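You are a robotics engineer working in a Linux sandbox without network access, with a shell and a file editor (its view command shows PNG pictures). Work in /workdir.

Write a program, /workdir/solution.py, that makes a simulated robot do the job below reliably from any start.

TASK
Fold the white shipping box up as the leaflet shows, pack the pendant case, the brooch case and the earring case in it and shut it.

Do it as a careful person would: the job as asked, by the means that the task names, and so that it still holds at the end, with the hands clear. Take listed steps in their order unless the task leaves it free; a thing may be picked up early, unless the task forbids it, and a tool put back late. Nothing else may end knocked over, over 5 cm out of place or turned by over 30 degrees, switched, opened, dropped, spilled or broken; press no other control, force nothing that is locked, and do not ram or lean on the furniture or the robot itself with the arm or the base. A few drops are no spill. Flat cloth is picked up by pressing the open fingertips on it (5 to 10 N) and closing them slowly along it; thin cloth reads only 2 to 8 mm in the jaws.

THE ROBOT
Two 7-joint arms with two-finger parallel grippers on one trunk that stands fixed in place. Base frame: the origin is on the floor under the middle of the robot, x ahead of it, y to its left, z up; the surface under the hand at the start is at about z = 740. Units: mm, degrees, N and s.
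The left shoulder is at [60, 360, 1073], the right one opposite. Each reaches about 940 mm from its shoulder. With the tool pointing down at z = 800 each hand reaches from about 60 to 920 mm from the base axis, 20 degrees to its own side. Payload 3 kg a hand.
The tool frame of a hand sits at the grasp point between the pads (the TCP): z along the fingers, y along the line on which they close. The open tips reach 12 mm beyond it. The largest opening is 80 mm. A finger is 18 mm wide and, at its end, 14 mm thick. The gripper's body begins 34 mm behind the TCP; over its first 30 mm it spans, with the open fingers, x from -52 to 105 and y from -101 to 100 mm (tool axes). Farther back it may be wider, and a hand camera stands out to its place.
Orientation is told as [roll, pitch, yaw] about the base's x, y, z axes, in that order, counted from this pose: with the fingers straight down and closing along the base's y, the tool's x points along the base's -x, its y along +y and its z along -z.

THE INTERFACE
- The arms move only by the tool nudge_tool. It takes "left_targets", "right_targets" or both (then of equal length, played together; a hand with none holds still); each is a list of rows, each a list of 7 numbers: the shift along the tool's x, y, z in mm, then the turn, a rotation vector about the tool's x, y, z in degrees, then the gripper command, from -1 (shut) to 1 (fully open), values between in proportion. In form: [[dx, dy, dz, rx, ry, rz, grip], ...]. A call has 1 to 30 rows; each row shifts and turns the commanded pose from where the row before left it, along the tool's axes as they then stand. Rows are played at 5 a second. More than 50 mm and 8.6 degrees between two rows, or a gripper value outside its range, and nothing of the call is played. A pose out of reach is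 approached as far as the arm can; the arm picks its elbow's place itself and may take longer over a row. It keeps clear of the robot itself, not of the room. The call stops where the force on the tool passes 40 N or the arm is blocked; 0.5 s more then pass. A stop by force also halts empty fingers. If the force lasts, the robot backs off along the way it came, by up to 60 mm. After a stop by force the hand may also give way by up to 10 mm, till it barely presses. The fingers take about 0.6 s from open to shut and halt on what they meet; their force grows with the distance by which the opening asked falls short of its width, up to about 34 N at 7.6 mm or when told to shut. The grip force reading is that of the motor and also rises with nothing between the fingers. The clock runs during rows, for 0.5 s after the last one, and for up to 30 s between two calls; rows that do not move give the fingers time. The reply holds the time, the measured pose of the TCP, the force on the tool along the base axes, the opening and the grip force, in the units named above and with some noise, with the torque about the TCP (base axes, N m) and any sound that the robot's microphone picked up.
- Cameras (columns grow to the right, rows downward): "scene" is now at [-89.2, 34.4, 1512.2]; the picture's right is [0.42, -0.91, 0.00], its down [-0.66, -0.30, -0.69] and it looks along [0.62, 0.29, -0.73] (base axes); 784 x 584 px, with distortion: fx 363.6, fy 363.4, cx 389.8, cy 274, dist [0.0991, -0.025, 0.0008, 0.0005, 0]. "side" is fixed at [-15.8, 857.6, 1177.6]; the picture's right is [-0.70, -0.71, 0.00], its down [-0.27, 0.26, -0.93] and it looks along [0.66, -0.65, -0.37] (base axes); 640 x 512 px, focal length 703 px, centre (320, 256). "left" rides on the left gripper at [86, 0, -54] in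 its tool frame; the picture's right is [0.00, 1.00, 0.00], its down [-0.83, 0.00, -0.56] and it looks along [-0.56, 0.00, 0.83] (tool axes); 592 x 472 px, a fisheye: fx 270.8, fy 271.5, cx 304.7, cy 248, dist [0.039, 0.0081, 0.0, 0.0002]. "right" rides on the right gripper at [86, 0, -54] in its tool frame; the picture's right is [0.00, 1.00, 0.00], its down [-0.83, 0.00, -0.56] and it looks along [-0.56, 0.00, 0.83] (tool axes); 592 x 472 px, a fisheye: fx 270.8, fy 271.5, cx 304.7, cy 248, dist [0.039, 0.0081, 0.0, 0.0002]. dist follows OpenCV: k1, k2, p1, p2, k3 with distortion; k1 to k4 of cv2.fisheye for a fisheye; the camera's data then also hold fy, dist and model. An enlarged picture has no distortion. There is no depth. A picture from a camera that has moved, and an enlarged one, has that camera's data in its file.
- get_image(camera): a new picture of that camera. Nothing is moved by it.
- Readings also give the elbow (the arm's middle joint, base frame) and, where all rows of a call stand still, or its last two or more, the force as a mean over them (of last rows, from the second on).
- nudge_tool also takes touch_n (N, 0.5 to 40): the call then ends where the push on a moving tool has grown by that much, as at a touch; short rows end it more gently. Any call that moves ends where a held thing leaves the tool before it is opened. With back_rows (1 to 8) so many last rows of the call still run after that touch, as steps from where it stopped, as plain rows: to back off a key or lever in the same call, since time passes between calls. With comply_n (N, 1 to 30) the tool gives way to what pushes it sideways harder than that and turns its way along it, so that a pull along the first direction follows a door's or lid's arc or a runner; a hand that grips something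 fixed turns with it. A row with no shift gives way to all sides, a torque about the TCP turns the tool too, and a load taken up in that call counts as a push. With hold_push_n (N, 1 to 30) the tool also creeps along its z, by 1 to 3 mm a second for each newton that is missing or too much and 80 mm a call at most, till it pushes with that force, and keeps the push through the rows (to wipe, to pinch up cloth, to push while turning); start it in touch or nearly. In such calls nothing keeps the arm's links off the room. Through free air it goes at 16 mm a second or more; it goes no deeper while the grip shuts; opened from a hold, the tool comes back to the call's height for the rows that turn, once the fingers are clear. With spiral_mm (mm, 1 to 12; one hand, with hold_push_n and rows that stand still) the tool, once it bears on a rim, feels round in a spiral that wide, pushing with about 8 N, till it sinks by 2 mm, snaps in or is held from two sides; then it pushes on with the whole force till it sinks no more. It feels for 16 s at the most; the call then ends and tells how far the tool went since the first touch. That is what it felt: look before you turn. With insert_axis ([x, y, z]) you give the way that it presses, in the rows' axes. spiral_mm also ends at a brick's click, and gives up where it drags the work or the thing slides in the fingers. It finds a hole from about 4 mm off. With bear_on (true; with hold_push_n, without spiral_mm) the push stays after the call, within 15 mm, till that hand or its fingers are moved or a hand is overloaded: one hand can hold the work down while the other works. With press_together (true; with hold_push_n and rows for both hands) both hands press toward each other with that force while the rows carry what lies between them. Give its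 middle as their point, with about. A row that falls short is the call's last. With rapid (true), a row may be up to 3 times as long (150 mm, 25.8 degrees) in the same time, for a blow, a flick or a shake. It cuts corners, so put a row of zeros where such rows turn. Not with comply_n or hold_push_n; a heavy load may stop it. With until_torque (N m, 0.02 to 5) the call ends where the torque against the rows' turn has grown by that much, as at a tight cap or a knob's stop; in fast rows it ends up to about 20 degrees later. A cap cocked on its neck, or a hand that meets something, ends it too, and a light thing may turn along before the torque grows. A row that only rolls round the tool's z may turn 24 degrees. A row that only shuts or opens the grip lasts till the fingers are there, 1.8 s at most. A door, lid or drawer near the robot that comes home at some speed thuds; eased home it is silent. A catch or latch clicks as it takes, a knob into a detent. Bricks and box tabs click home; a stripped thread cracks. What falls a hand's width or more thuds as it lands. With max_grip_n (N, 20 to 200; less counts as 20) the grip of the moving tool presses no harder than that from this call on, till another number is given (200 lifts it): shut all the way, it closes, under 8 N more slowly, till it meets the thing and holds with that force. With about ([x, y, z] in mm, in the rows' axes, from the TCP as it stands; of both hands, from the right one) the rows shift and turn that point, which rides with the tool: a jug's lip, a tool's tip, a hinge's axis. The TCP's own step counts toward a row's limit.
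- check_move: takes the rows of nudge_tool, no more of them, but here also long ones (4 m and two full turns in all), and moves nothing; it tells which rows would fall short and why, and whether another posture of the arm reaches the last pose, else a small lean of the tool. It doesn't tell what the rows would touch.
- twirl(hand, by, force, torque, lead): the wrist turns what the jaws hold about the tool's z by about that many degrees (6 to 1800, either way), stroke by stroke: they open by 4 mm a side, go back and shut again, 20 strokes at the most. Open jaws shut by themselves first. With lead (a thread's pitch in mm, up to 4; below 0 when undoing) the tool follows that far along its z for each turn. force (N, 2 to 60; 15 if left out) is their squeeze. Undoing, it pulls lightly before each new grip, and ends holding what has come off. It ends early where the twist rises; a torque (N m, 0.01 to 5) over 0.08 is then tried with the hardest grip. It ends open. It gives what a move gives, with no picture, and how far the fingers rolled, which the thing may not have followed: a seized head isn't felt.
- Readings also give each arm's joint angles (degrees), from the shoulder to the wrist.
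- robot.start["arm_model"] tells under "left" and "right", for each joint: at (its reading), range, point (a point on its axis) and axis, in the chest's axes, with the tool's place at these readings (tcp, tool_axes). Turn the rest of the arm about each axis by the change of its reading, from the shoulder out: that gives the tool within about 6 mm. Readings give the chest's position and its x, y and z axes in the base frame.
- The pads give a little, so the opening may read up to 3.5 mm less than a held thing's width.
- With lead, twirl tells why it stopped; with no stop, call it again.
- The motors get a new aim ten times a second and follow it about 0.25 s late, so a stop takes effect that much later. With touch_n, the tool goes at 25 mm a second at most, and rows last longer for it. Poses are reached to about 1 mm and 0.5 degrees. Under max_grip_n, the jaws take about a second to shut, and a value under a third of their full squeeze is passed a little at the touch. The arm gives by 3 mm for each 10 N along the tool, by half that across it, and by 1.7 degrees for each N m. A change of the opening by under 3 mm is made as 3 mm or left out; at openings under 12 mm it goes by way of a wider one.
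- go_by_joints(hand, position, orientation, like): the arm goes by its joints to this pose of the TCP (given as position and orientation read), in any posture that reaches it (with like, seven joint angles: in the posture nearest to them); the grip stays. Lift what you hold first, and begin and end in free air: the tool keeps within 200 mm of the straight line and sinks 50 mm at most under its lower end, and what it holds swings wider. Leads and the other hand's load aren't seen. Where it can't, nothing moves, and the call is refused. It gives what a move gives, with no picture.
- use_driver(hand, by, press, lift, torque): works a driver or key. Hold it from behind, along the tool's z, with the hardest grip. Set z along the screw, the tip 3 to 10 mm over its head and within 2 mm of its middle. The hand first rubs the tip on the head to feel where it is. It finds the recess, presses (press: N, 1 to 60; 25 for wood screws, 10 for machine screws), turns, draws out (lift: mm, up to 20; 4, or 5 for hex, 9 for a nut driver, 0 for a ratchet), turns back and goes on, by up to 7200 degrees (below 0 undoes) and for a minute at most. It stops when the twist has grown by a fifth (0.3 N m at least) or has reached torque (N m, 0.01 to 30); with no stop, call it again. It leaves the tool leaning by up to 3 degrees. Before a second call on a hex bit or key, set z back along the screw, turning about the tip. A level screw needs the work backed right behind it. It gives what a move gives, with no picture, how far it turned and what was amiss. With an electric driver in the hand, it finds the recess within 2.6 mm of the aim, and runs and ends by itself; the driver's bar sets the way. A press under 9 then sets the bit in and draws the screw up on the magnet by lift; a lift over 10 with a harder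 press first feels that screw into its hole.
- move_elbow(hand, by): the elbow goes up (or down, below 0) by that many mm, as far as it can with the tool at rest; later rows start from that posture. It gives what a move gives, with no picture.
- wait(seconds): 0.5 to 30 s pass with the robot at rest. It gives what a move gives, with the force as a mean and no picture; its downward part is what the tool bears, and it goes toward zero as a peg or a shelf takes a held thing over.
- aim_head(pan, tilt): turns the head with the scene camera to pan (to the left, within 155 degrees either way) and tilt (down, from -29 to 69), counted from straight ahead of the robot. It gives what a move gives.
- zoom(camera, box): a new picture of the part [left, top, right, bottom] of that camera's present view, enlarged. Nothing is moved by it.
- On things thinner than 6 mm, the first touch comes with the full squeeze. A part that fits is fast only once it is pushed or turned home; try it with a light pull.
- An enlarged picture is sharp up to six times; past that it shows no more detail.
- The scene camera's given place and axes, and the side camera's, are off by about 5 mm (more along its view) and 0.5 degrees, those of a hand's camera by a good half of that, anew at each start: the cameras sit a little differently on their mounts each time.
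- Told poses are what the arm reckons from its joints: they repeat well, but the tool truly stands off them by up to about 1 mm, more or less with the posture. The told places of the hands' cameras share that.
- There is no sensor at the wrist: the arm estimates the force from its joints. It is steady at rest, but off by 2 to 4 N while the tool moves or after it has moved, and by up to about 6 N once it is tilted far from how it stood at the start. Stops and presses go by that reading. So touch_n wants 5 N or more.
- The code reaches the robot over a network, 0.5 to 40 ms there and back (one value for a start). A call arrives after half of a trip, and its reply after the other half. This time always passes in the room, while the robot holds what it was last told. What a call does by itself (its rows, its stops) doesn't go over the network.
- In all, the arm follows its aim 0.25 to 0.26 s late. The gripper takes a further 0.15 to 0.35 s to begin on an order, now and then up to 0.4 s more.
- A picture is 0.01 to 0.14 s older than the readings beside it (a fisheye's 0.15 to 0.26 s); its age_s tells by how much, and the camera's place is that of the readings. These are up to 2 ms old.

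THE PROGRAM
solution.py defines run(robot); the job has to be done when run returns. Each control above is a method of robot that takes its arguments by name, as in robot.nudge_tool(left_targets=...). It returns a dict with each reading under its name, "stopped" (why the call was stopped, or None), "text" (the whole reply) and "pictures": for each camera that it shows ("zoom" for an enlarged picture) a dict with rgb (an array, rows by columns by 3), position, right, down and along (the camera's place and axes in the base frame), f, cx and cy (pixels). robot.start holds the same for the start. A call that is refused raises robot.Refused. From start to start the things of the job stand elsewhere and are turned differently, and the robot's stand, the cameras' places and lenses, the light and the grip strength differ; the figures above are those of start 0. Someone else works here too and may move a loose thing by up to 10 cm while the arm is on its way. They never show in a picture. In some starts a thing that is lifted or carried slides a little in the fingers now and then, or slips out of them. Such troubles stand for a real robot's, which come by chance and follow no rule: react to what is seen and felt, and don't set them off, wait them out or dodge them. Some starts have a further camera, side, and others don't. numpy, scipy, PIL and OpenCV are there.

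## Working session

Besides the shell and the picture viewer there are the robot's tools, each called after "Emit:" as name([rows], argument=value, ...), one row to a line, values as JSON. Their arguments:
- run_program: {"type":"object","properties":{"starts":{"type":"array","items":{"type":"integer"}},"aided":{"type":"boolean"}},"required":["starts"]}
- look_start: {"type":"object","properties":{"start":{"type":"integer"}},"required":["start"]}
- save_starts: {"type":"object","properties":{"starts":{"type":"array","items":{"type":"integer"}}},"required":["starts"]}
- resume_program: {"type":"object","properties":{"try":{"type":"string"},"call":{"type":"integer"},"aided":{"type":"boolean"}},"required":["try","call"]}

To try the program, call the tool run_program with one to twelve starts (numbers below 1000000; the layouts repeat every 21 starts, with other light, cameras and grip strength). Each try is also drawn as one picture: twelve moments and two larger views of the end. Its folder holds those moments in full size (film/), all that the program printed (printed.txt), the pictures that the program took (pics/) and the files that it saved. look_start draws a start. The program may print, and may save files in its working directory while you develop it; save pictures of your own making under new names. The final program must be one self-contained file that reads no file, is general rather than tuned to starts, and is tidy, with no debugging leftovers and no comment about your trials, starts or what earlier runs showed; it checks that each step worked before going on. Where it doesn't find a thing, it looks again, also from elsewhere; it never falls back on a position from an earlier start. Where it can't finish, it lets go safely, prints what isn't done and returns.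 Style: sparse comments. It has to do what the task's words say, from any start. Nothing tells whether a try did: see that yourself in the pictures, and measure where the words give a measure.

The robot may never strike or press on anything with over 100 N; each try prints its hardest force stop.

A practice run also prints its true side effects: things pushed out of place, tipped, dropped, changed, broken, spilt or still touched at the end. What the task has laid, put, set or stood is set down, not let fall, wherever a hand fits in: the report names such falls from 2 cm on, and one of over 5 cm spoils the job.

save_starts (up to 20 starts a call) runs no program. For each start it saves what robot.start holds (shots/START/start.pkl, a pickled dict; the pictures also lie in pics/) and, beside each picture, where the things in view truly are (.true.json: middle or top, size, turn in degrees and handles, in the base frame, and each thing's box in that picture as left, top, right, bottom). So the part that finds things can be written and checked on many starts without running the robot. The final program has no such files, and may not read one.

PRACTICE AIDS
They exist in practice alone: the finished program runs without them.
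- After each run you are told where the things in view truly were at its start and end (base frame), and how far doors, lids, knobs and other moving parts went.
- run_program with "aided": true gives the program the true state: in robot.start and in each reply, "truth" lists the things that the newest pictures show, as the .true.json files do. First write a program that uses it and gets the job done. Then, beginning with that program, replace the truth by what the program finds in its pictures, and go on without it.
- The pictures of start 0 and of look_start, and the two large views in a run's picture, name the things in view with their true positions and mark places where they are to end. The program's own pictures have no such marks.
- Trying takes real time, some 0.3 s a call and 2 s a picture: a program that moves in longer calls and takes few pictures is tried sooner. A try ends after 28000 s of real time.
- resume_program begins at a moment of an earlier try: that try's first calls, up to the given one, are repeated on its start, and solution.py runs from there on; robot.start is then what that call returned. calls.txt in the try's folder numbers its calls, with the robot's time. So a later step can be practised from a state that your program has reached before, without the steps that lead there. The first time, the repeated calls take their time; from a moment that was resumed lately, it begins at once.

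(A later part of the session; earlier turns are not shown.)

Emit:
run_program(starts=[85,86,87,88,89,90,91,92,93,94])

```text
start 85: the program ran to its end; ended at 985 s after 612 calls; force stops 0; side effects: none; picture: runs/101_start85/film.png
truly, at the start (base frame, mm): white shipping box middle [670.0, 120.0, 741.0], turned -180.0 degrees; pendant case middle [622.0, 509.0, 756.0], turned -140.0 degrees; white shipping box inside top [670.0, 118.0, 743.0], turned -180.0 degrees; brooch case middle [682.0, 449.0, 756.0], turned -135.0 degrees; earring case middle [741.0, 391.0, 756.0], turned -130.0 degrees; white shipping box right back ear middle [550.0, 25.0, 741.0], turned to 0.0 degrees (shut 90.0, open 0.0); white shipping box right lid wing middle [560.0, -69.0, 741.0], turned to 0.0 degrees (shut 90.0, open 0.0); white shipping box back wall middle [670.0, 24.0, 741.0], turned to -0.0 degrees (shut 90.0, open 0.0); white shipping box right side middle [549.0, 120.0, 741.0], turned to 0.0 degrees (shut 90.0, open 0.0); white shipping box right front ear middle [549.0, 217.0, 741.0], turned to -0.0 degrees (shut 90.0, open 0.0); white shipping box lid middle [670.0, -66.0, 741.0], turned to 0.0 degrees (shut 90.0, open 0.0); order board middle [682.0, 449.0, 743.0], turned -135.0 degrees; white shipping box lid flap middle [670.0, -152.0, 741.0], turned to 0.0 degrees (shut 90.0, open 0.0); white shipping box inner wall middle [670.0, 270.0, 741.0], turned to 0.0 degrees (shut 90.0, open 0.0); white shipping box wall top middle [670.0, 243.0, 741.0], turned to -0.0 degrees (shut 90.0, open 0.0); white shipping box front wall middle [670.0, 216.0, 741.0], turned to -0.0 degrees (shut 90.0, open 0.0)
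truly, at the end (base frame, mm): white shipping box middle [502.0, 117.0, 741.0], turned 180.0 degrees; pendant case middle [448.0, 113.0, 753.0], turned 179.0 degrees; white shipping box inside top [502.0, 116.0, 743.0], turned 180.0 degrees; brooch case middle [556.0, 112.0, 753.0], turned -91.0 degrees; earring case middle [503.0, 113.0, 753.0], turned -91.0 degrees; white shipping box wall top middle [503.0, 186.0, 790.0], turned to 88.2 degrees (shut 90.0, open 0.0); white shipping box front wall middle [503.0, 189.0, 766.0], turned to 89.4 degrees (shut 90.0, open 0.0); white shipping box inner wall middle [503.0, 182.0, 766.0], turned to 91.0 degrees (shut 90.0, open 0.0); white shipping box lid flap middle [503.0, 178.0, 766.0], turned to 85.5 degrees (shut 90.0, open 0.0); white shipping box right front ear middle [435.0, 186.0, 766.0], turned to 89.6 degrees (shut 90.0, open 0.0); white shipping box left front ear middle [570.0, 185.0, 766.0], turned to 89.6 degrees (shut 90.0, open 0.0); white shipping box lid middle [502.0, 110.0, 788.0], turned to 94.2 degrees (shut 90.0, open 0.0); white shipping box back wall middle [502.0, 45.0, 766.0], turned to 87.5 degrees (shut 90.0, open 0.0); white shipping box right back ear middle [432.0, 50.0, 766.0], turned to 89.5 degrees (shut 90.0, open 0.0); white shipping box left back ear middle [571.0, 48.0, 766.0], turned to 89.4 degrees (shut 90.0, open 0.0); white shipping box right lid wing middle [411.0, 113.0, 769.0], turned to 92.9 degrees (shut 90.0, open 0.0)
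truly, parts that move: white shipping box right back ear turns from 90 (shut) to 0 (open) degrees: 0 at the start, -19.5 to 156.6 on the way, 89.5 at the end; white shipping box right lid wing turns from 90 (shut) to 0 (open) degrees: 0 at the start, 0 to 157 on the way, 92.9 at the end; white shipping box back wall turns from 90 (shut) to 0 (open) degrees: -0 at the start, -0.3 to 90.6 on the way, 87.5 at the end; white shipping box right side turns from 90 (shut) to 0 (open) degrees: 0 at the start, 0 to 144.7 on the way, 89.5 at the end; white shipping box right front ear turns from 90 (shut) to 0 (open) degrees: -0 at the start, -19.2 to 139.9 on the way, 89.6 at the end; white shipping box lid turns from 90 (shut) to 0 (open) degrees: 0 at the start, -2.5 to 94.2 on the way, 94.2 at the end; white shipping box lid flap turns from 90 (shut) to 0 (open) degrees: 0 at the start, 0 to 109.9 on the way, 85.5 at the end; white shipping box inner wall turns from 90 (shut) to 0 (open) degrees: 0 at the start, 0 to 104.9 on the way, 91 at the end
The box is folded, packed and shut.

start 86: the program ran to its end; ended at 1011 s after 610 calls; force stops 0; side effects: none; picture: runs/101_start86/film.png
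truly, at the start (base frame, mm): white shipping box middle [620.0, 120.0, 741.0], turned -180.0 degrees; pendant case middle [561.0, 415.0, 756.0], turned -69.0 degrees; white shipping box inside top [620.0, 118.0, 743.0], turned -180.0 degrees; brooch case middle [637.0, 452.0, 756.0], turned -64.0 degrees; earring case middle [711.0, 489.0, 756.0], turned -59.0 degrees; white shipping box right back ear middle [500.0, 25.0, 741.0], turned to 0.0 degrees (shut 90.0, open 0.0); white shipping box right side middle [499.0, 120.0, 741.0], turned to 0.0 degrees (shut 90.0, open 0.0); white shipping box right lid wing middle [510.0, -69.0, 741.0], turned to 0.0 degrees (shut 90.0, open 0.0); white shipping box back wall middle [620.0, 24.0, 741.0], turned to -0.0 degrees (shut 90.0, open 0.0); white shipping box lid middle [620.0, -66.0, 741.0], turned to 0.0 degrees (shut 90.0, open 0.0); white shipping box right front ear middle [499.0, 217.0, 741.0], turned to -0.0 degrees (shut 90.0, open 0.0); white shipping box lid flap middle [620.0, -152.0, 741.0], turned to 0.0 degrees (shut 90.0, open 0.0); white shipping box front wall middle [620.0, 216.0, 741.0], turned to -0.0 degrees (shut 90.0, open 0.0); order board middle [637.0, 452.0, 743.0], turned -64.0 degrees; white shipping box wall top middle [620.0, 243.0, 741.0], turned to -0.0 degrees (shut 90.0, open 0.0); white shipping box left back ear middle [740.0, 25.0, 741.0], turned to 0.0 degrees (shut 90.0, open 0.0)
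truly, at the end (base frame, mm): white shipping box middle [502.0, 119.0, 741.0], turned -180.0 degrees; pendant case middle [447.0, 116.0, 753.0], turned -91.0 degrees; white shipping box inside top [502.0, 118.0, 743.0], turned -180.0 degrees; brooch case middle [559.0, 116.0, 753.0], turned -91.0 degrees; earring case middle [505.0, 117.0, 753.0], turned -90.0 degrees; white shipping box wall top middle [502.0, 188.0, 790.0], turned to 86.9 degrees (shut 90.0, open 0.0); white shipping box front wall middle [502.0, 191.0, 766.0], turned to 89.4 degrees (shut 90.0, open 0.0); white shipping box inner wall middle [502.0, 184.0, 766.0], turned to 92.2 degrees (shut 90.0, open 0.0); white shipping box lid flap middle [502.0, 180.0, 767.0], turned to 85.8 degrees (shut 90.0, open 0.0); white shipping box right front ear middle [435.0, 188.0, 766.0], turned to 89.6 degrees (shut 90.0, open 0.0); white shipping box left front ear middle [570.0, 188.0, 766.0], turned to 89.6 degrees (shut 90.0, open 0.0); white shipping box lid middle [502.0, 112.0, 788.0], turned to 93.9 degrees (shut 90.0, open 0.0); white shipping box back wall middle [502.0, 47.0, 766.0], turned to 87.5 degrees (shut 90.0, open 0.0); white shipping box right back ear middle [433.0, 51.0, 766.0], turned to 89.5 degrees (shut 90.0, open 0.0); white shipping box left back ear middle [572.0, 51.0, 766.0], turned to 89.4 degrees (shut 90.0, open 0.0); white shipping box right lid wing middle [411.0, 115.0, 770.0], turned to 91.8 degrees (shut 90.0, open 0.0)
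truly, parts that move: white shipping box right back ear turns from 90 (shut) to 0 (open) degrees: 0 at the start, -19.5 to 157.5 on the way, 89.5 at the end; white shipping box right side turns from 90 (shut) to 0 (open) degrees: 0 at the start, 0 to 144.7 on the way, 89.4 at the end; white shipping box right lid wing turns from 90 (shut) to 0 (open) degrees: 0 at the start, 0 to 155.3 on the way, 91.8 at the end; white shipping box back wall turns from 90 (shut) to 0 (open) degrees: -0 at the start, -1.7 to 90.6 on the way, 87.5 at the end; white shipping box lid turns from 90 (shut) to 0 (open) degrees: 0 at the start, -2.5 to 93.9 on the way, 93.9 at the end; white shipping box right front ear turns from 90 (shut) to 0 (open) degrees: -0 at the start, -19.2 to 140.7 on the way, 89.6 at the end; white shipping box lid flap turns from 90 (shut) to 0 (open) degrees: 0 at the start, 0 to 108.4 on the way, 85.8 at the end; white shipping box front wall turns from 90 (shut) to 0 (open) degrees: -0 at the start, -0 to 90.9 on the way, 89.4 at the end
The box is folded, packed and shut.

start 87: the program ran to its end; ended at 1006 s after 635 calls; force stops 0; side effects: none; picture: runs/101_start87/film.png
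truly, at the start (base frame, mm): white shipping box middle [670.0, 120.0, 741.0], turned -180.0 degrees; pendant case middle [506.0, 445.0, 756.0], turned -104.0 degrees; white shipping box inside top [670.0, 118.0, 743.0], turned -180.0 degrees; brooch case middle [590.0, 432.0, 756.0], turned -99.0 degrees; earring case middle [672.0, 420.0, 756.0], turned -94.0 degrees; white shipping box right back ear middle [550.0, 24.0, 741.0], turned to 0.0 degrees (shut 90.0, open 0.0); white shipping box right side middle [549.0, 120.0, 741.0], turned to 0.0 degrees (shut 90.0, open 0.0); white shipping box right lid wing middle [560.0, -70.0, 741.0], turned to 0.0 degrees (shut 90.0, open 0.0); order board middle [590.0, 432.0, 743.0], turned -99.0 degrees; white shipping box right front ear middle [549.0, 217.0, 741.0], turned to -0.0 degrees (shut 90.0, open 0.0); white shipping box back wall middle [670.0, 24.0, 741.0], turned to -0.0 degrees (shut 90.0, open 0.0); white shipping box lid middle [670.0, -67.0, 741.0], turned to 0.0 degrees (shut 90.0, open 0.0); white shipping box front wall middle [670.0, 215.0, 741.0], turned to -0.0 degrees (shut 90.0, open 0.0); white shipping box wall top middle [670.0, 243.0, 741.0], turned to -0.0 degrees (shut 90.0, open 0.0); white shipping box lid flap middle [670.0, -153.0, 741.0], turned to 0.0 degrees (shut 90.0, open 0.0); white shipping box inner wall middle [670.0, 270.0, 741.0], turned to 0.0 degrees (shut 90.0, open 0.0)
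truly, at the end (base frame, mm): white shipping box middle [503.0, 116.0, 741.0], turned 180.0 degrees; pendant case middle [448.0, 112.0, 753.0], turned -92.0 degrees; white shipping box inside top [503.0, 114.0, 743.0], turned 180.0 degrees; brooch case middle [557.0, 111.0, 753.0], turned -91.0 degrees; earring case middle [503.0, 112.0, 753.0], turned -90.0 degrees; white shipping box wall top middle [503.0, 184.0, 790.0], turned to 89.0 degrees (shut 90.0, open 0.0); white shipping box front wall middle [503.0, 187.0, 766.0], turned to 89.4 degrees (shut 90.0, open 0.0); white shipping box inner wall middle [503.0, 180.0, 766.0], turned to 90.2 degrees (shut 90.0, open 0.0); white shipping box lid flap middle [503.0, 176.0, 766.0], turned to 86.0 degrees (shut 90.0, open 0.0); white shipping box right front ear middle [436.0, 184.0, 766.0], turned to 89.6 degrees (shut 90.0, open 0.0); white shipping box left front ear middle [571.0, 184.0, 766.0], turned to 89.6 degrees (shut 90.0, open 0.0); white shipping box lid middle [503.0, 109.0, 788.0], turned to 93.7 degrees (shut 90.0, open 0.0); white shipping box back wall middle [503.0, 43.0, 766.0], turned to 87.7 degrees (shut 90.0, open 0.0); white shipping box right back ear middle [433.0, 48.0, 766.0], turned to 91.6 degrees (shut 90.0, open 0.0); white shipping box left back ear middle [572.0, 48.0, 766.0], turned to 91.6 degrees (shut 90.0, open 0.0); white shipping box right lid wing middle [412.0, 112.0, 770.0], turned to 93.2 degrees (shut 90.0, open 0.0)
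truly, parts that move: white shipping box right back ear turns from 90 (shut) to 0 (open) degrees: 0 at the start, -20.4 to 158 on the way, 91.6 at the end; white shipping box right side turns from 90 (shut) to 0 (open) degrees: 0 at the start, 0 to 145 on the way, 89.5 at the end; white shipping box right lid wing turns from 90 (shut) to 0 (open) degrees: 0 at the start, 0 to 156.9 on the way, 93.2 at the end; white shipping box right front ear turns from 90 (shut) to 0 (open) degrees: -0 at the start, -20.1 to 141.5 on the way, 89.6 at the end; white shipping box back wall turns from 90 (shut) to 0 (open) degrees: -0 at the start, -1.5 to 90.6 on the way, 87.7 at the end; white shipping box lid turns from 90 (shut) to 0 (open) degrees: 0 at the start, -2.6 to 93.7 on the way, 93.7 at the end; white shipping box front wall turns from 90 (shut) to 0 (open) degrees: -0 at the start, -0 to 91.1 on the way, 89.4 at the end; white shipping box wall top turns from 90 (shut) to 0 (open) degrees: -0 at the start, -0.3 to 98 on the way, 89 at the end
packing the earring case: the earring case has moved
The box is folded, packed and shut.

start 88: the program ran to its end; ended at 1030 s after 619 calls; force stops 0; side effects: none; picture: runs/101_start88/film.png
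truly, at the start (base frame, mm): white shipping box middle [620.0, 120.0, 741.0], turned -180.0 degrees; pendant case middle [630.0, 396.0, 756.0], turned 47.0 degrees; white shipping box inside top [620.0, 118.0, 743.0], turned -180.0 degrees; brooch case middle [563.0, 448.0, 756.0], turned 53.0 degrees; earring case middle [497.0, 498.0, 756.0], turned 58.0 degrees; order board middle [563.0, 448.0, 743.0], turned 53.0 degrees; white shipping box right back ear middle [500.0, 24.0, 741.0], turned to 0.0 degrees (shut 90.0, open 0.0); white shipping box right lid wing middle [510.0, -70.0, 741.0], turned to 0.0 degrees (shut 90.0, open 0.0); white shipping box back wall middle [620.0, 24.0, 741.0], turned to -0.0 degrees (shut 90.0, open 0.0); white shipping box lid middle [620.0, -67.0, 741.0], turned to 0.0 degrees (shut 90.0, open 0.0); white shipping box right side middle [499.0, 120.0, 741.0], turned to 0.0 degrees (shut 90.0, open 0.0); white shipping box lid flap middle [620.0, -153.0, 741.0], turned to 0.0 degrees (shut 90.0, open 0.0); white shipping box left lid wing middle [730.0, -70.0, 741.0], turned to 0.0 degrees (shut 90.0, open 0.0); white shipping box left back ear middle [740.0, 24.0, 741.0], turned to 0.0 degrees (shut 90.0, open 0.0); white shipping box right front ear middle [499.0, 217.0, 741.0], turned to -0.0 degrees (shut 90.0, open 0.0); white shipping box front wall middle [620.0, 215.0, 741.0], turned to -0.0 degrees (shut 90.0, open 0.0)
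truly, at the end (base frame, mm): white shipping box middle [504.0, 118.0, 741.0], turned -180.0 degrees; pendant case middle [449.0, 114.0, 753.0], turned 90.0 degrees; white shipping box inside top [504.0, 116.0, 743.0], turned -180.0 degrees; brooch case middle [559.0, 117.0, 753.0], turned 92.0 degrees; earring case middle [506.0, 116.0, 753.0], turned 91.0 degrees; white shipping box wall top middle [503.0, 186.0, 790.0], turned to 87.7 degrees (shut 90.0, open 0.0); white shipping box front wall middle [503.0, 190.0, 766.0], turned to 89.4 degrees (shut 90.0, open 0.0); white shipping box lid flap middle [503.0, 178.0, 768.0], turned to 86.6 degrees (shut 90.0, open 0.0); white shipping box inner wall middle [503.0, 183.0, 766.0], turned to 91.5 degrees (shut 90.0, open 0.0); white shipping box right front ear middle [436.0, 186.0, 766.0], turned to 89.6 degrees (shut 90.0, open 0.0); white shipping box left front ear middle [571.0, 187.0, 766.0], turned to 89.6 degrees (shut 90.0, open 0.0); white shipping box lid middle [504.0, 111.0, 789.0], turned to 93.1 degrees (shut 90.0, open 0.0); white shipping box back wall middle [505.0, 45.0, 766.0], turned to 87.5 degrees (shut 90.0, open 0.0); white shipping box right back ear middle [435.0, 49.0, 766.0], turned to 90.6 degrees (shut 90.0, open 0.0); white shipping box left back ear middle [574.0, 51.0, 766.0], turned to 90.8 degrees (shut 90.0, open 0.0); white shipping box right lid wing middle [415.0, 113.0, 771.0], turned to 98.7 degrees (shut 90.0, open 0.0)
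truly, parts that move: white shipping box right back ear turns from 90 (shut) to 0 (open) degrees: 0 at the start, -18.9 to 158.2 on the way, 90.6 at the end; white shipping box right lid wing turns from 90 (shut) to 0 (open) degrees: 0 at the start, 0 to 164.9 on the way, 98.7 at the end; white shipping box back wall turns from 90 (shut) to 0 (open) degrees: -0 at the start, -0.7 to 90.6 on the way, 87.5 at the end; white shipping box lid turns from 90 (shut) to 0 (open) degrees: 0 at the start, -2.5 to 93.1 on the way, 93.1 at the end; white shipping box right side turns from 90 (shut) to 0 (open) degrees: 0 at the start, 0 to 144.4 on the way, 89.3 at the end; white shipping box lid flap turns from 90 (shut) to 0 (open) degrees: 0 at the start, 0 to 107.5 on the way, 86.6 at the end; white shipping box left lid wing turns from 90 (shut) to 0 (open) degrees: 0 at the start, 0 to 158.3 on the way, 94.1 at the end; white shipping box left back ear turns from 90 (shut) to 0 (open) degrees: 0 at the start, -20.5 to 158 on the way, 90.8 at the end
The box is folded, packed and shut.

start 89: the program ran to its end; ended at 1014 s after 621 calls; force stops 0; side effects: none; picture: runs/101_start89/film.png
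truly, at the start (base frame, mm): white shipping box middle [670.0, 120.0, 741.0], turned -180.0 degrees; pendant case middle [596.0, 363.0, 756.0], turned -15.0 degrees; white shipping box inside top [670.0, 118.0, 743.0], turned -180.0 degrees; brooch case middle [610.0, 447.0, 756.0], turned -10.0 degrees; earring case middle [624.0, 529.0, 756.0], turned -5.0 degrees; white shipping box lid middle [670.0, -67.0, 741.0], turned to 0.0 degrees (shut 90.0, open 0.0); white shipping box right lid wing middle [560.0, -70.0, 741.0], turned to 0.0 degrees (shut 90.0, open 0.0); white shipping box back wall middle [670.0, 24.0, 741.0], turned to -0.0 degrees (shut 90.0, open 0.0); white shipping box right back ear middle [550.0, 24.0, 741.0], turned to 0.0 degrees (shut 90.0, open 0.0); white shipping box lid flap middle [670.0, -153.0, 741.0], turned to 0.0 degrees (shut 90.0, open 0.0); white shipping box right side middle [549.0, 120.0, 741.0], turned to 0.0 degrees (shut 90.0, open 0.0); white shipping box left lid wing middle [780.0, -70.0, 741.0], turned to 0.0 degrees (shut 90.0, open 0.0); white shipping box left back ear middle [790.0, 24.0, 741.0], turned to 0.0 degrees (shut 90.0, open 0.0); order board middle [610.0, 447.0, 743.0], turned -10.0 degrees; white shipping box left side middle [791.0, 120.0, 741.0], turned to 0.0 degrees (shut 90.0, open 0.0); white shipping box front wall middle [670.0, 215.0, 741.0], turned to -0.0 degrees (shut 90.0, open 0.0)
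truly, at the end (base frame, mm): white shipping box middle [502.0, 117.0, 741.0], turned 179.0 degrees; pendant case middle [448.0, 112.0, 753.0], turned -2.0 degrees; white shipping box inside top [502.0, 116.0, 743.0], turned 179.0 degrees; brooch case middle [557.0, 112.0, 753.0], turned 1.0 degrees; earring case middle [503.0, 111.0, 753.0], turned -1.0 degrees; white shipping box wall top middle [503.0, 186.0, 790.0], turned to 87.6 degrees (shut 90.0, open 0.0); white shipping box front wall middle [503.0, 189.0, 766.0], turned to 89.4 degrees (shut 90.0, open 0.0); white shipping box inner wall middle [502.0, 182.0, 766.0], turned to 91.5 degrees (shut 90.0, open 0.0); white shipping box lid flap middle [502.0, 178.0, 767.0], turned to 86.2 degrees (shut 90.0, open 0.0); white shipping box right front ear middle [435.0, 186.0, 766.0], turned to 89.6 degrees (shut 90.0, open 0.0); white shipping box left front ear middle [570.0, 185.0, 766.0], turned to 89.6 degrees (shut 90.0, open 0.0); white shipping box lid middle [502.0, 111.0, 788.0], turned to 93.5 degrees (shut 90.0, open 0.0); white shipping box back wall middle [501.0, 45.0, 766.0], turned to 87.8 degrees (shut 90.0, open 0.0); white shipping box right back ear middle [431.0, 51.0, 766.0], turned to 92.5 degrees (shut 90.0, open 0.0); white shipping box left back ear middle [571.0, 50.0, 766.0], turned to 92.2 degrees (shut 90.0, open 0.0); white shipping box right lid wing middle [411.0, 114.0, 770.0], turned to 93.4 degrees (shut 90.0, open 0.0)
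truly, parts that move: white shipping box lid turns from 90 (shut) to 0 (open) degrees: 0 at the start, -2.4 to 93.5 on the way, 93.5 at the end; white shipping box right lid wing turns from 90 (shut) to 0 (open) degrees: 0 at the start, 0 to 157.1 on the way, 93.4 at the end; white shipping box back wall turns from 90 (shut) to 0 (open) degrees: -0 at the start, -1.8 to 90.6 on the way, 87.8 at the end; white shipping box right back ear turns from 90 (shut) to 0 (open) degrees: 0 at the start, -17.9 to 158.2 on the way, 92.5 at the end; white shipping box lid flap turns from 90 (shut) to 0 (open) degrees: 0 at the start, 0 to 110.7 on the way, 86.2 at the end; white shipping box right side turns from 90 (shut) to 0 (open) degrees: 0 at the start, 0 to 144 on the way, 89.5 at the end; white shipping box left lid wing turns from 90 (shut) to 0 (open) degrees: 0 at the start, 0 to 158.2 on the way, 94 at the end; white shipping box left back ear turns from 90 (shut) to 0 (open) degrees: 0 at the start, -27.9 to 158.3 on the way, 92.2 at the end
The box is folded, packed and shut.

start 90: the program ran to its end; ended at 1202 s after 737 calls; force stops 1, the hardest at 43 N; side effects: none; picture: runs/101_start90/film.png
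truly, at the start (base frame, mm): white shipping box middle [670.0, 120.0, 741.0], turned -180.0 degrees; pendant case middle [628.0, 403.0, 756.0], turned -86.0 degrees; white shipping box inside top [670.0, 118.0, 743.0], turned -180.0 degrees; brooch case middle [712.0, 417.0, 756.0], turned -81.0 degrees; earring case middle [794.0, 431.0, 756.0], turned -76.0 degrees; white shipping box back wall middle [670.0, 24.0, 741.0], turned to -0.0 degrees (shut 90.0, open 0.0); white shipping box right back ear middle [550.0, 24.0, 741.0], turned to 0.0 degrees (shut 90.0, open 0.0); white shipping box lid middle [670.0, -67.0, 741.0], turned to 0.0 degrees (shut 90.0, open 0.0); white shipping box right side middle [549.0, 120.0, 741.0], turned to 0.0 degrees (shut 90.0, open 0.0); white shipping box right lid wing middle [560.0, -70.0, 741.0], turned to 0.0 degrees (shut 90.0, open 0.0); white shipping box left back ear middle [790.0, 24.0, 741.0], turned to 0.0 degrees (shut 90.0, open 0.0); white shipping box left lid wing middle [780.0, -70.0, 741.0], turned to 0.0 degrees (shut 90.0, open 0.0); white shipping box lid flap middle [670.0, -153.0, 741.0], turned to 0.0 degrees (shut 90.0, open 0.0); white shipping box left side middle [791.0, 120.0, 741.0], turned to 0.0 degrees (shut 90.0, open 0.0); white shipping box front wall middle [670.0, 215.0, 741.0], turned to -0.0 degrees (shut 90.0, open 0.0); white shipping box right front ear middle [549.0, 217.0, 741.0], turned to -0.0 degrees (shut 90.0, open 0.0)
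truly, at the end (base frame, mm): white shipping box middle [502.0, 118.0, 741.0], turned -180.0 degrees; pendant case middle [446.0, 113.0, 753.0], turned -91.0 degrees; white shipping box inside top [502.0, 116.0, 743.0], turned -180.0 degrees; brooch case middle [557.0, 114.0, 753.0], turned -91.0 degrees; earring case middle [503.0, 114.0, 753.0], turned -90.0 degrees; white shipping box wall top middle [502.0, 187.0, 790.0], turned to 83.9 degrees (shut 90.0, open 0.0); white shipping box front wall middle [502.0, 190.0, 766.0], turned to 89.4 degrees (shut 90.0, open 0.0); white shipping box inner wall middle [502.0, 183.0, 767.0], turned to 95.2 degrees (shut 90.0, open 0.0); white shipping box lid flap middle [502.0, 178.0, 767.0], turned to 86.2 degrees (shut 90.0, open 0.0); white shipping box right front ear middle [434.0, 186.0, 766.0], turned to 89.6 degrees (shut 90.0, open 0.0); white shipping box left front ear middle [569.0, 187.0, 766.0], turned to 89.6 degrees (shut 90.0, open 0.0); white shipping box lid middle [502.0, 111.0, 788.0], turned to 93.6 degrees (shut 90.0, open 0.0); white shipping box back wall middle [502.0, 45.0, 766.0], turned to 87.7 degrees (shut 90.0, open 0.0); white shipping box right back ear middle [432.0, 51.0, 766.0], turned to 91.9 degrees (shut 90.0, open 0.0); white shipping box left back ear middle [572.0, 51.0, 766.0], turned to 92.0 degrees (shut 90.0, open 0.0); white shipping box right lid wing middle [411.0, 114.0, 770.0], turned to 93.1 degrees (shut 90.0, open 0.0)
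truly, parts that move: white shipping box back wall turns from 90 (shut) to 0 (open) degrees: -0 at the start, -1.1 to 90.6 on the way, 87.7 at the end; white shipping box right back ear turns from 90 (shut) to 0 (open) degrees: 0 at the start, -21 to 157.3 on the way, 91.9 at the end; white shipping box lid turns from 90 (shut) to 0 (open) degrees: 0 at the start, -2.5 to 93.6 on the way, 93.6 at the end; white shipping box right side turns from 90 (shut) to 0 (open) degrees: 0 at the start, 0 to 145.2 on the way, 89.5 at the end; white shipping box right lid wing turns from 90 (shut) to 0 (open) degrees: 0 at the start, 0 to 156.6 on the way, 93.1 at the end; white shipping box left back ear turns from 90 (shut) to 0 (open) degrees: 0 at the start, -27.8 to 158.4 on the way, 92 at the end; white shipping box left lid wing turns from 90 (shut) to 0 (open) degrees: 0 at the start, 0 to 158.4 on the way, 94.1 at the end; white shipping box lid flap turns from 90 (shut) to 0 (open) degrees: 0 at the start, 0 to 110 on the way, 86.2 at the end
locking the front wall: stopped in row 4 (right hand): the force on the tool passed its limit at 43 N (the readings are from after the stop); the commanded pose is now the measured one
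locking the front wall: the tabs did not click home
The box is folded, packed and shut.

start 91: the program ran to its end; ended at 982 s after 609 calls; force stops 0; side effects: none; picture: runs/101_start91/film.png
truly, at the start (base frame, mm): white shipping box middle [670.0, 120.0, 741.0], turned -180.0 degrees; pendant case middle [589.0, 466.0, 756.0], turned -105.0 degrees; white shipping box inside top [670.0, 118.0, 743.0], turned -180.0 degrees; brooch case middle [672.0, 452.0, 756.0], turned -100.0 degrees; earring case middle [754.0, 437.0, 756.0], turned -95.0 degrees; white shipping box right lid wing middle [560.0, -69.0, 741.0], turned to 0.0 degrees (shut 90.0, open 0.0); white shipping box right back ear middle [550.0, 25.0, 741.0], turned to 0.0 degrees (shut 90.0, open 0.0); white shipping box right side middle [549.0, 120.0, 741.0], turned to 0.0 degrees (shut 90.0, open 0.0); white shipping box lid middle [670.0, -66.0, 741.0], turned to 0.0 degrees (shut 90.0, open 0.0); white shipping box back wall middle [670.0, 24.0, 741.0], turned to -0.0 degrees (shut 90.0, open 0.0); white shipping box lid flap middle [670.0, -152.0, 741.0], turned to 0.0 degrees (shut 90.0, open 0.0); white shipping box right front ear middle [549.0, 217.0, 741.0], turned to -0.0 degrees (shut 90.0, open 0.0); white shipping box left lid wing middle [780.0, -69.0, 741.0], turned to 0.0 degrees (shut 90.0, open 0.0); order board middle [672.0, 452.0, 743.0], turned -100.0 degrees; white shipping box left back ear middle [790.0, 25.0, 741.0], turned to 0.0 degrees (shut 90.0, open 0.0); white shipping box inner wall middle [670.0, 270.0, 741.0], turned to 0.0 degrees (shut 90.0, open 0.0)
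truly, at the end (base frame, mm): white shipping box middle [505.0, 117.0, 741.0], turned 180.0 degrees; pendant case middle [450.0, 112.0, 753.0], turned -91.0 degrees; white shipping box inside top [505.0, 115.0, 743.0], turned 180.0 degrees; brooch case middle [560.0, 112.0, 753.0], turned -91.0 degrees; earring case middle [505.0, 112.0, 753.0], turned -91.0 degrees; white shipping box wall top middle [505.0, 185.0, 790.0], turned to 86.5 degrees (shut 90.0, open 0.0); white shipping box front wall middle [505.0, 189.0, 766.0], turned to 89.4 degrees (shut 90.0, open 0.0); white shipping box inner wall middle [505.0, 181.0, 766.0], turned to 92.6 degrees (shut 90.0, open 0.0); white shipping box lid flap middle [505.0, 177.0, 767.0], turned to 85.9 degrees (shut 90.0, open 0.0); white shipping box right front ear middle [438.0, 185.0, 766.0], turned to 89.6 degrees (shut 90.0, open 0.0); white shipping box left front ear middle [573.0, 185.0, 766.0], turned to 89.6 degrees (shut 90.0, open 0.0); white shipping box lid middle [505.0, 110.0, 788.0], turned to 93.8 degrees (shut 90.0, open 0.0); white shipping box back wall middle [505.0, 44.0, 766.0], turned to 87.5 degrees (shut 90.0, open 0.0); white shipping box right back ear middle [435.0, 49.0, 766.0], turned to 89.5 degrees (shut 90.0, open 0.0); white shipping box left back ear middle [575.0, 48.0, 766.0], turned to 89.5 degrees (shut 90.0, open 0.0); white shipping box right lid wing middle [414.0, 113.0, 770.0], turned to 91.7 degrees (shut 90.0, open 0.0)
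truly, parts that move: white shipping box right lid wing turns from 90 (shut) to 0 (open) degrees: 0 at the start, 0 to 155.3 on the way, 91.7 at the end; white shipping box right back ear turns from 90 (shut) to 0 (open) degrees: 0 at the start, -19.6 to 157.6 on the way, 89.5 at the end; white shipping box right side turns from 90 (shut) to 0 (open) degrees: 0 at the start, 0 to 144.7 on the way, 89.4 at the end; white shipping box lid turns from 90 (shut) to 0 (open) degrees: 0 at the start, -2.5 to 93.8 on the way, 93.8 at the end; white shipping box back wall turns from 90 (shut) to 0 (open) degrees: -0 at the start, -0.6 to 90.6 on the way, 87.5 at the end; white shipping box lid flap turns from 90 (shut) to 0 (open) degrees: 0 at the start, 0 to 107.4 on the way, 85.9 at the end; white shipping box right front ear turns from 90 (shut) to 0 (open) degrees: -0 at the start, -19.2 to 141.2 on the way, 89.6 at the end; white shipping box left lid wing turns from 90 (shut) to 0 (open) degrees: 0 at the start, 0 to 159.9 on the way, 94.2 at the end
The box is folded, packed and shut.

start 92: the program ran to its end; ended at 989 s after 613 calls; force stops 0; side effects: none; picture: runs/101_start92/film.png
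truly, at the start (base frame, mm): white shipping box middle [670.0, 120.0, 741.0], turned -180.0 degrees; pendant case middle [597.0, 485.0, 756.0], turned -117.0 degrees; white shipping box inside top [670.0, 118.0, 743.0], turned -180.0 degrees; brooch case middle [676.0, 453.0, 756.0], turned -112.0 degrees; earring case middle [753.0, 422.0, 756.0], turned -107.0 degrees; white shipping box right back ear middle [550.0, 24.0, 741.0], turned to 0.0 degrees (shut 90.0, open 0.0); white shipping box right lid wing middle [560.0, -70.0, 741.0], turned to 0.0 degrees (shut 90.0, open 0.0); white shipping box right side middle [549.0, 120.0, 741.0], turned to 0.0 degrees (shut 90.0, open 0.0); white shipping box back wall middle [670.0, 24.0, 741.0], turned to -0.0 degrees (shut 90.0, open 0.0); white shipping box lid middle [670.0, -67.0, 741.0], turned to 0.0 degrees (shut 90.0, open 0.0); white shipping box right front ear middle [549.0, 217.0, 741.0], turned to -0.0 degrees (shut 90.0, open 0.0); order board middle [676.0, 453.0, 743.0], turned -112.0 degrees; white shipping box lid flap middle [670.0, -153.0, 741.0], turned to 0.0 degrees (shut 90.0, open 0.0); white shipping box front wall middle [670.0, 215.0, 741.0], turned to -0.0 degrees (shut 90.0, open 0.0); white shipping box inner wall middle [670.0, 270.0, 741.0], turned to 0.0 degrees (shut 90.0, open 0.0); white shipping box wall top middle [670.0, 243.0, 741.0], turned to -0.0 degrees (shut 90.0, open 0.0)
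truly, at the end (base frame, mm): white shipping box middle [505.0, 119.0, 741.0], turned -180.0 degrees; pendant case middle [449.0, 115.0, 753.0], turned -90.0 degrees; white shipping box inside top [505.0, 118.0, 743.0], turned -180.0 degrees; brooch case middle [561.0, 116.0, 753.0], turned -90.0 degrees; earring case middle [506.0, 115.0, 753.0], turned -91.0 degrees; white shipping box wall top middle [504.0, 188.0, 790.0], turned to 86.9 degrees (shut 90.0, open 0.0); white shipping box front wall middle [504.0, 191.0, 766.0], turned to 89.4 degrees (shut 90.0, open 0.0); white shipping box inner wall middle [504.0, 184.0, 766.0], turned to 92.2 degrees (shut 90.0, open 0.0); white shipping box lid flap middle [504.0, 180.0, 768.0], turned to 86.3 degrees (shut 90.0, open 0.0); white shipping box right front ear middle [437.0, 187.0, 766.0], turned to 89.6 degrees (shut 90.0, open 0.0); white shipping box left front ear middle [572.0, 188.0, 766.0], turned to 89.6 degrees (shut 90.0, open 0.0); white shipping box lid middle [505.0, 112.0, 788.0], turned to 93.4 degrees (shut 90.0, open 0.0); white shipping box back wall middle [505.0, 47.0, 766.0], turned to 87.6 degrees (shut 90.0, open 0.0); white shipping box right back ear middle [435.0, 51.0, 766.0], turned to 91.1 degrees (shut 90.0, open 0.0); white shipping box left back ear middle [575.0, 52.0, 766.0], turned to 91.1 degrees (shut 90.0, open 0.0); white shipping box right lid wing middle [413.0, 114.0, 770.0], turned to 92.0 degrees (shut 90.0, open 0.0)
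truly, parts that move: white shipping box right back ear turns from 90 (shut) to 0 (open) degrees: 0 at the start, -19.4 to 157.6 on the way, 91.1 at the end; white shipping box right lid wing turns from 90 (shut) to 0 (open) degrees: 0 at the start, 0 to 154.8 on the way, 92 at the end; white shipping box right side turns from 90 (shut) to 0 (open) degrees: 0 at the start, 0 to 144.6 on the way, 89.4 at the end; white shipping box back wall turns from 90 (shut) to 0 (open) degrees: -0 at the start, -1 to 90.6 on the way, 87.6 at the end; white shipping box lid turns from 90 (shut) to 0 (open) degrees: 0 at the start, -2.5 to 93.4 on the way, 93.4 at the end; white shipping box right front ear turns from 90 (shut) to 0 (open) degrees: -0 at the start, -19.1 to 141.7 on the way, 89.6 at the end; white shipping box lid flap turns from 90 (shut) to 0 (open) degrees: 0 at the start, 0 to 107.6 on the way, 86.3 at the end; white shipping box front wall turns from 90 (shut) to 0 (open) degrees: -0 at the start, -0.4 to 90.8 on the way, 89.4 at the end
The box is folded, packed and shut.

start 93: the program ran to its end; ended at 1020 s after 621 calls; force stops 0; side effects: none; picture: runs/101_start93/film.png
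truly, at the start (base frame, mm): white shipping box middle [620.0, 120.0, 741.0], turned -180.0 degrees; pendant case middle [505.0, 385.0, 756.0], turned -76.0 degrees; white shipping box inside top [620.0, 118.0, 743.0], turned -180.0 degrees; brooch case middle [585.0, 412.0, 756.0], turned -71.0 degrees; earring case middle [664.0, 439.0, 756.0], turned -66.0 degrees; white shipping box right back ear middle [500.0, 24.0, 741.0], turned to 0.0 degrees (shut 90.0, open 0.0); white shipping box right side middle [499.0, 120.0, 741.0], turned to 0.0 degrees (shut 90.0, open 0.0); white shipping box right lid wing middle [510.0, -70.0, 741.0], turned to 0.0 degrees (shut 90.0, open 0.0); white shipping box back wall middle [620.0, 24.0, 741.0], turned to -0.0 degrees (shut 90.0, open 0.0); white shipping box right front ear middle [499.0, 217.0, 741.0], turned to -0.0 degrees (shut 90.0, open 0.0); white shipping box lid middle [620.0, -67.0, 741.0], turned to 0.0 degrees (shut 90.0, open 0.0); white shipping box front wall middle [620.0, 215.0, 741.0], turned to -0.0 degrees (shut 90.0, open 0.0); order board middle [585.0, 412.0, 743.0], turned -71.0 degrees; white shipping box wall top middle [620.0, 243.0, 741.0], turned to -0.0 degrees (shut 90.0, open 0.0); white shipping box lid flap middle [620.0, -153.0, 741.0], turned to 0.0 degrees (shut 90.0, open 0.0); white shipping box left back ear middle [740.0, 24.0, 741.0], turned to 0.0 degrees (shut 90.0, open 0.0)
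truly, at the end (base frame, mm): white shipping box middle [501.0, 119.0, 741.0], turned 180.0 degrees; pendant case middle [447.0, 115.0, 753.0], turned -90.0 degrees; white shipping box inside top [501.0, 117.0, 743.0], turned 180.0 degrees; brooch case middle [558.0, 114.0, 753.0], turned -91.0 degrees; earring case middle [503.0, 115.0, 753.0], turned -91.0 degrees; white shipping box wall top middle [502.0, 188.0, 790.0], turned to 87.3 degrees (shut 90.0, open 0.0); white shipping box front wall middle [502.0, 191.0, 766.0], turned to 89.4 degrees (shut 90.0, open 0.0); white shipping box inner wall middle [502.0, 184.0, 766.0], turned to 91.9 degrees (shut 90.0, open 0.0); white shipping box lid flap middle [502.0, 179.0, 767.0], turned to 86.1 degrees (shut 90.0, open 0.0); white shipping box right front ear middle [434.0, 188.0, 766.0], turned to 89.6 degrees (shut 90.0, open 0.0); white shipping box left front ear middle [569.0, 187.0, 766.0], turned to 89.6 degrees (shut 90.0, open 0.0); white shipping box lid middle [501.0, 112.0, 788.0], turned to 93.6 degrees (shut 90.0, open 0.0); white shipping box back wall middle [501.0, 46.0, 766.0], turned to 87.5 degrees (shut 90.0, open 0.0); white shipping box right back ear middle [432.0, 51.0, 766.0], turned to 89.5 degrees (shut 90.0, open 0.0); white shipping box left back ear middle [571.0, 50.0, 766.0], turned to 89.5 degrees (shut 90.0, open 0.0); order board middle [585.0, 412.0, 743.0], turned -71.0 degrees
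truly, parts that move: white shipping box right back ear turns from 90 (shut) to 0 (open) degrees: 0 at the start, -18.4 to 158.8 on the way, 89.5 at the end; white shipping box right side turns from 90 (shut) to 0 (open) degrees: 0 at the start, 0 to 144.2 on the way, 89.4 at the end; white shipping box right lid wing turns from 90 (shut) to 0 (open) degrees: 0 at the start, 0 to 162.9 on the way, 97.2 at the end; white shipping box back wall turns from 90 (shut) to 0 (open) degrees: -0 at the start, -1.1 to 90.6 on the way, 87.5 at the end; white shipping box right front ear turns from 90 (shut) to 0 (open) degrees: -0 at the start, -18 to 141.4 on the way, 89.6 at the end; white shipping box lid turns from 90 (shut) to 0 (open) degrees: 0 at the start, -2.5 to 93.6 on the way, 93.6 at the end; white shipping box front wall turns from 90 (shut) to 0 (open) degrees: -0 at the start, -0.1 to 91.2 on the way, 89.4 at the end; white shipping box wall top turns from 90 (shut) to 0 (open) degrees: -0 at the start, -0.2 to 97 on the way, 87.3 at the end
The box is folded, packed and shut.

start 94: the program ran to its end; ended at 992 s after 612 calls; force stops 0; side effects: none; picture: runs/101_start94/film.png
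truly, at the start (base frame, mm): white shipping box middle [620.0, 120.0, 741.0], turned -180.0 degrees; pendant case middle [500.0, 424.0, 756.0], turned -95.0 degrees; white shipping box inside top [620.0, 118.0, 743.0], turned -180.0 degrees; brooch case middle [585.0, 423.0, 756.0], turned -90.0 degrees; earring case middle [668.0, 422.0, 756.0], turned -85.0 degrees; order board middle [585.0, 423.0, 743.0], turned -90.0 degrees; white shipping box back wall middle [620.0, 24.0, 741.0], turned to -0.0 degrees (shut 90.0, open 0.0); white shipping box lid middle [620.0, -67.0, 741.0], turned to 0.0 degrees (shut 90.0, open 0.0); box leaflet middle [880.0, 60.0, 873.0], turned -90.0 degrees; white shipping box left back ear middle [740.0, 24.0, 741.0], turned to 0.0 degrees (shut 90.0, open 0.0); white shipping box left lid wing middle [730.0, -70.0, 741.0], turned to 0.0 degrees (shut 90.0, open 0.0); white shipping box right back ear middle [500.0, 24.0, 741.0], turned to 0.0 degrees (shut 90.0, open 0.0); white shipping box left side middle [741.0, 120.0, 741.0], turned to 0.0 degrees (shut 90.0, open 0.0); white shipping box right lid wing middle [510.0, -70.0, 741.0], turned to 0.0 degrees (shut 90.0, open 0.0); white shipping box lid flap middle [620.0, -153.0, 741.0], turned to 0.0 degrees (shut 90.0, open 0.0); white shipping box right side middle [499.0, 120.0, 741.0], turned to 0.0 degrees (shut 90.0, open 0.0)
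truly, at the end (base frame, mm): white shipping box middle [503.0, 118.0, 741.0], turned -179.0 degrees; pendant case middle [450.0, 112.0, 753.0], turned -90.0 degrees; white shipping box inside top [503.0, 116.0, 743.0], turned -179.0 degrees; brooch case middle [558.0, 115.0, 753.0], turned -89.0 degrees; earring case middle [505.0, 114.0, 753.0], turned -90.0 degrees; white shipping box wall top middle [502.0, 186.0, 790.0], turned to 87.2 degrees (shut 90.0, open 0.0); white shipping box front wall middle [502.0, 190.0, 766.0], turned to 89.4 degrees (shut 90.0, open 0.0); white shipping box inner wall middle [502.0, 182.0, 766.0], turned to 91.9 degrees (shut 90.0, open 0.0); white shipping box lid flap middle [502.0, 178.0, 767.0], turned to 85.9 degrees (shut 90.0, open 0.0); white shipping box right front ear middle [434.0, 185.0, 766.0], turned to 89.6 degrees (shut 90.0, open 0.0); white shipping box left front ear middle [569.0, 187.0, 766.0], turned to 89.6 degrees (shut 90.0, open 0.0); white shipping box lid middle [503.0, 111.0, 788.0], turned to 93.7 degrees (shut 90.0, open 0.0); white shipping box back wall middle [503.0, 45.0, 766.0], turned to 87.4 degrees (shut 90.0, open 0.0); white shipping box right back ear middle [434.0, 49.0, 766.0], turned to 89.5 degrees (shut 90.0, open 0.0); white shipping box left back ear middle [573.0, 50.0, 766.0], turned to 89.4 degrees (shut 90.0, open 0.0); white shipping box right lid wing middle [411.0, 112.0, 770.0], turned to 92.2 degrees (shut 90.0, open 0.0)
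truly, parts that move: white shipping box back wall turns from 90 (shut) to 0 (open) degrees: -0 at the start, -0.5 to 90.6 on the way, 87.4 at the end; white shipping box lid turns from 90 (shut) to 0 (open) degrees: 0 at the start, -2.5 to 93.7 on the way, 93.7 at the end; white shipping box left back ear turns from 90 (shut) to 0 (open) degrees: 0 at the start, -28 to 158.5 on the way, 89.4 at the end; white shipping box left lid wing turns from 90 (shut) to 0 (open) degrees: 0 at the start, 0 to 159.2 on the way, 94.1 at the end; white shipping box right back ear turns from 90 (shut) to 0 (open) degrees: 0 at the start, -19.7 to 158.4 on the way, 89.5 at the end; white shipping box left side turns from 90 (shut) to 0 (open) degrees: 0 at the start, 0 to 148.2 on the way, 89.5 at the end; white shipping box right lid wing turns from 90 (shut) to 0 (open) degrees: 0 at the start, 0 to 155.8 on the way, 92.2 at the end; white shipping box lid flap turns from 90 (shut) to 0 (open) degrees: 0 at the start, 0 to 107.3 on the way, 85.9 at the end
The box is folded, packed and shut.
```

```bash
cd /workdir && cmp solution.py old/solution_101.py && echo same && python3 -m py_compile solution.py && echo compiles && wc -l solution.py && grep -nE "open\(|pickle|np\.load|imread|imwrite|truth|\.save\(" solution.py; grep -n "#" solution.py | head -80; ls runs | tail -12
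```

```text
same
compiles
1578 solution.py
19:TIP = 12.0          # fingertips beyond the TCP
20:FINGER = 13.5       # thickness of a fingertip
21:STIFFNESS = 2.7     # N for each mm that the arm gives
22:CARD = 1.5          # half the card's thickness
162:                # card that passes between shut fingers is reported as a lost grip
584:    # glare may eat one side of the patch, so its middle is only a rough start
646:WORK = vec(500, 40)         # where both hands reach all round the blank
647:TRAY = vec(500, 115)        # where the right arm has room behind the lid
1235:OVER_CASES = 54            # heights of the hand with a case in it
1238:FREE = vec(215, 30)        # a place beside the tray that the blank has left
1389:            p[1] = min(p[1], 51.5) if p[1] < 69 else max(p[1], 86.5)    # keeps the fingers off the front wall
100_start83
100_start84
101_start85
101_start86
101_start87
101_start88
101_start89
101_start90
101_start91
101_start92
101_start93
101_start94
```

```bash
cd /workdir && cmp solution.py old/solution_101.py && echo same; for s in 85 86 87 88 89 90 91 92 93 94; do echo "== $s"; cat runs/101_start$s/printed.txt | tail -8; done; ls runs/101_start90
```

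```text
same
== 85
The box is folded, packed and shut.
== 86
The box is folded, packed and shut.
== 87
packing the earring case: the earring case has moved
The box is folded, packed and shut.
== 88
The box is folded, packed and shut.
== 89
The box is folded, packed and shut.
== 90
locking the front wall: stopped in row 4 (right hand): the force on the tool passed its limit at 43 N (the readings are from after the stop); the commanded pose is now the measured one
locking the front wall: the tabs did not click home
The box is folded, packed and shut.
== 91
The box is folded, packed and shut.
== 92
The box is folded, packed and shut.
== 93
The box is folded, packed and shut.
== 94
The box is folded, packed and shut.
calls.txt
film
film.png
pics
printed.txt
solution.py
```

View /workdir/runs/101_start90/film.png

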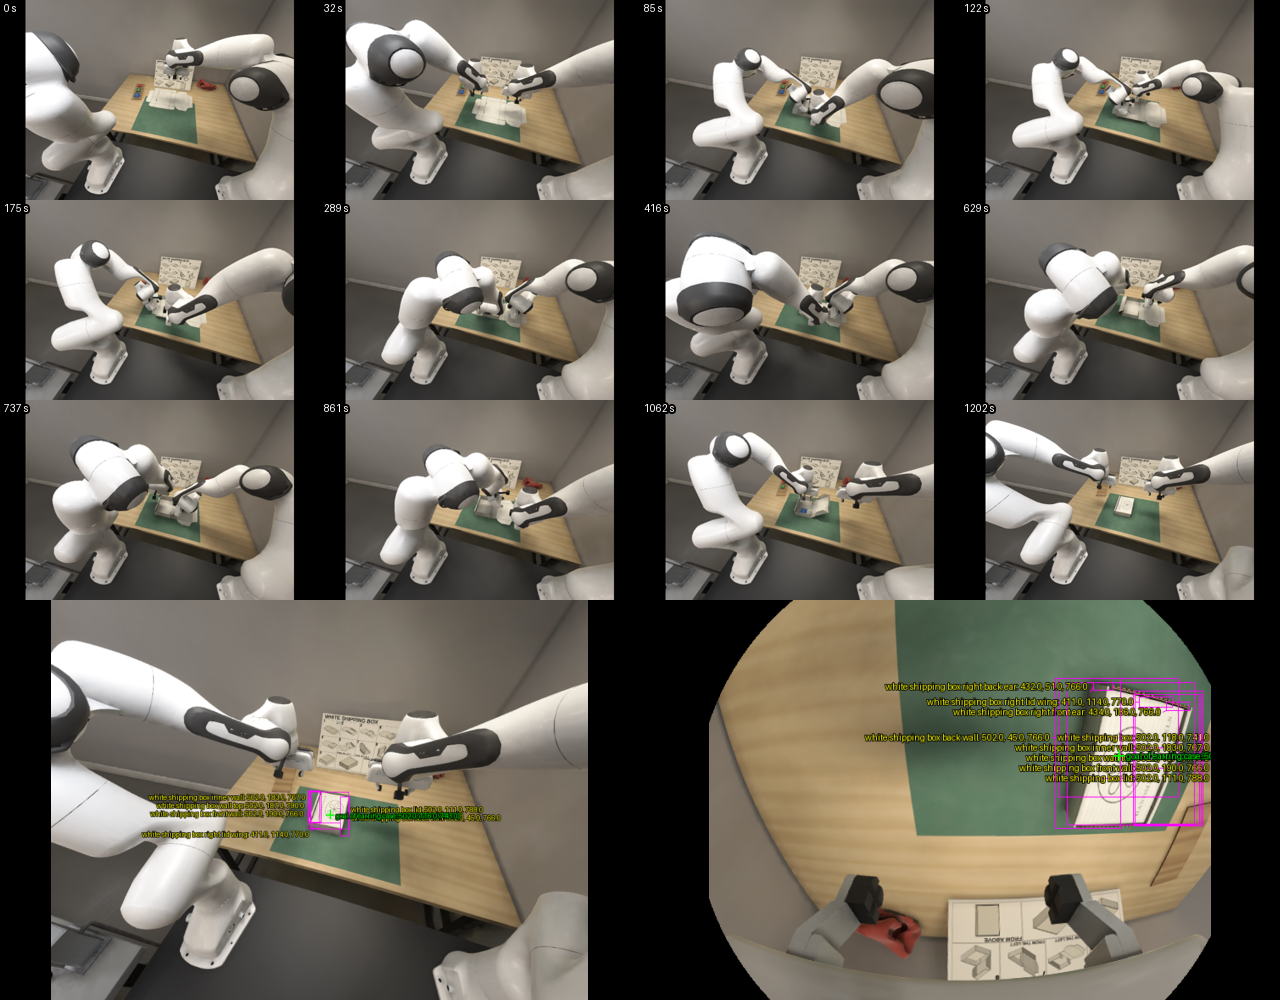

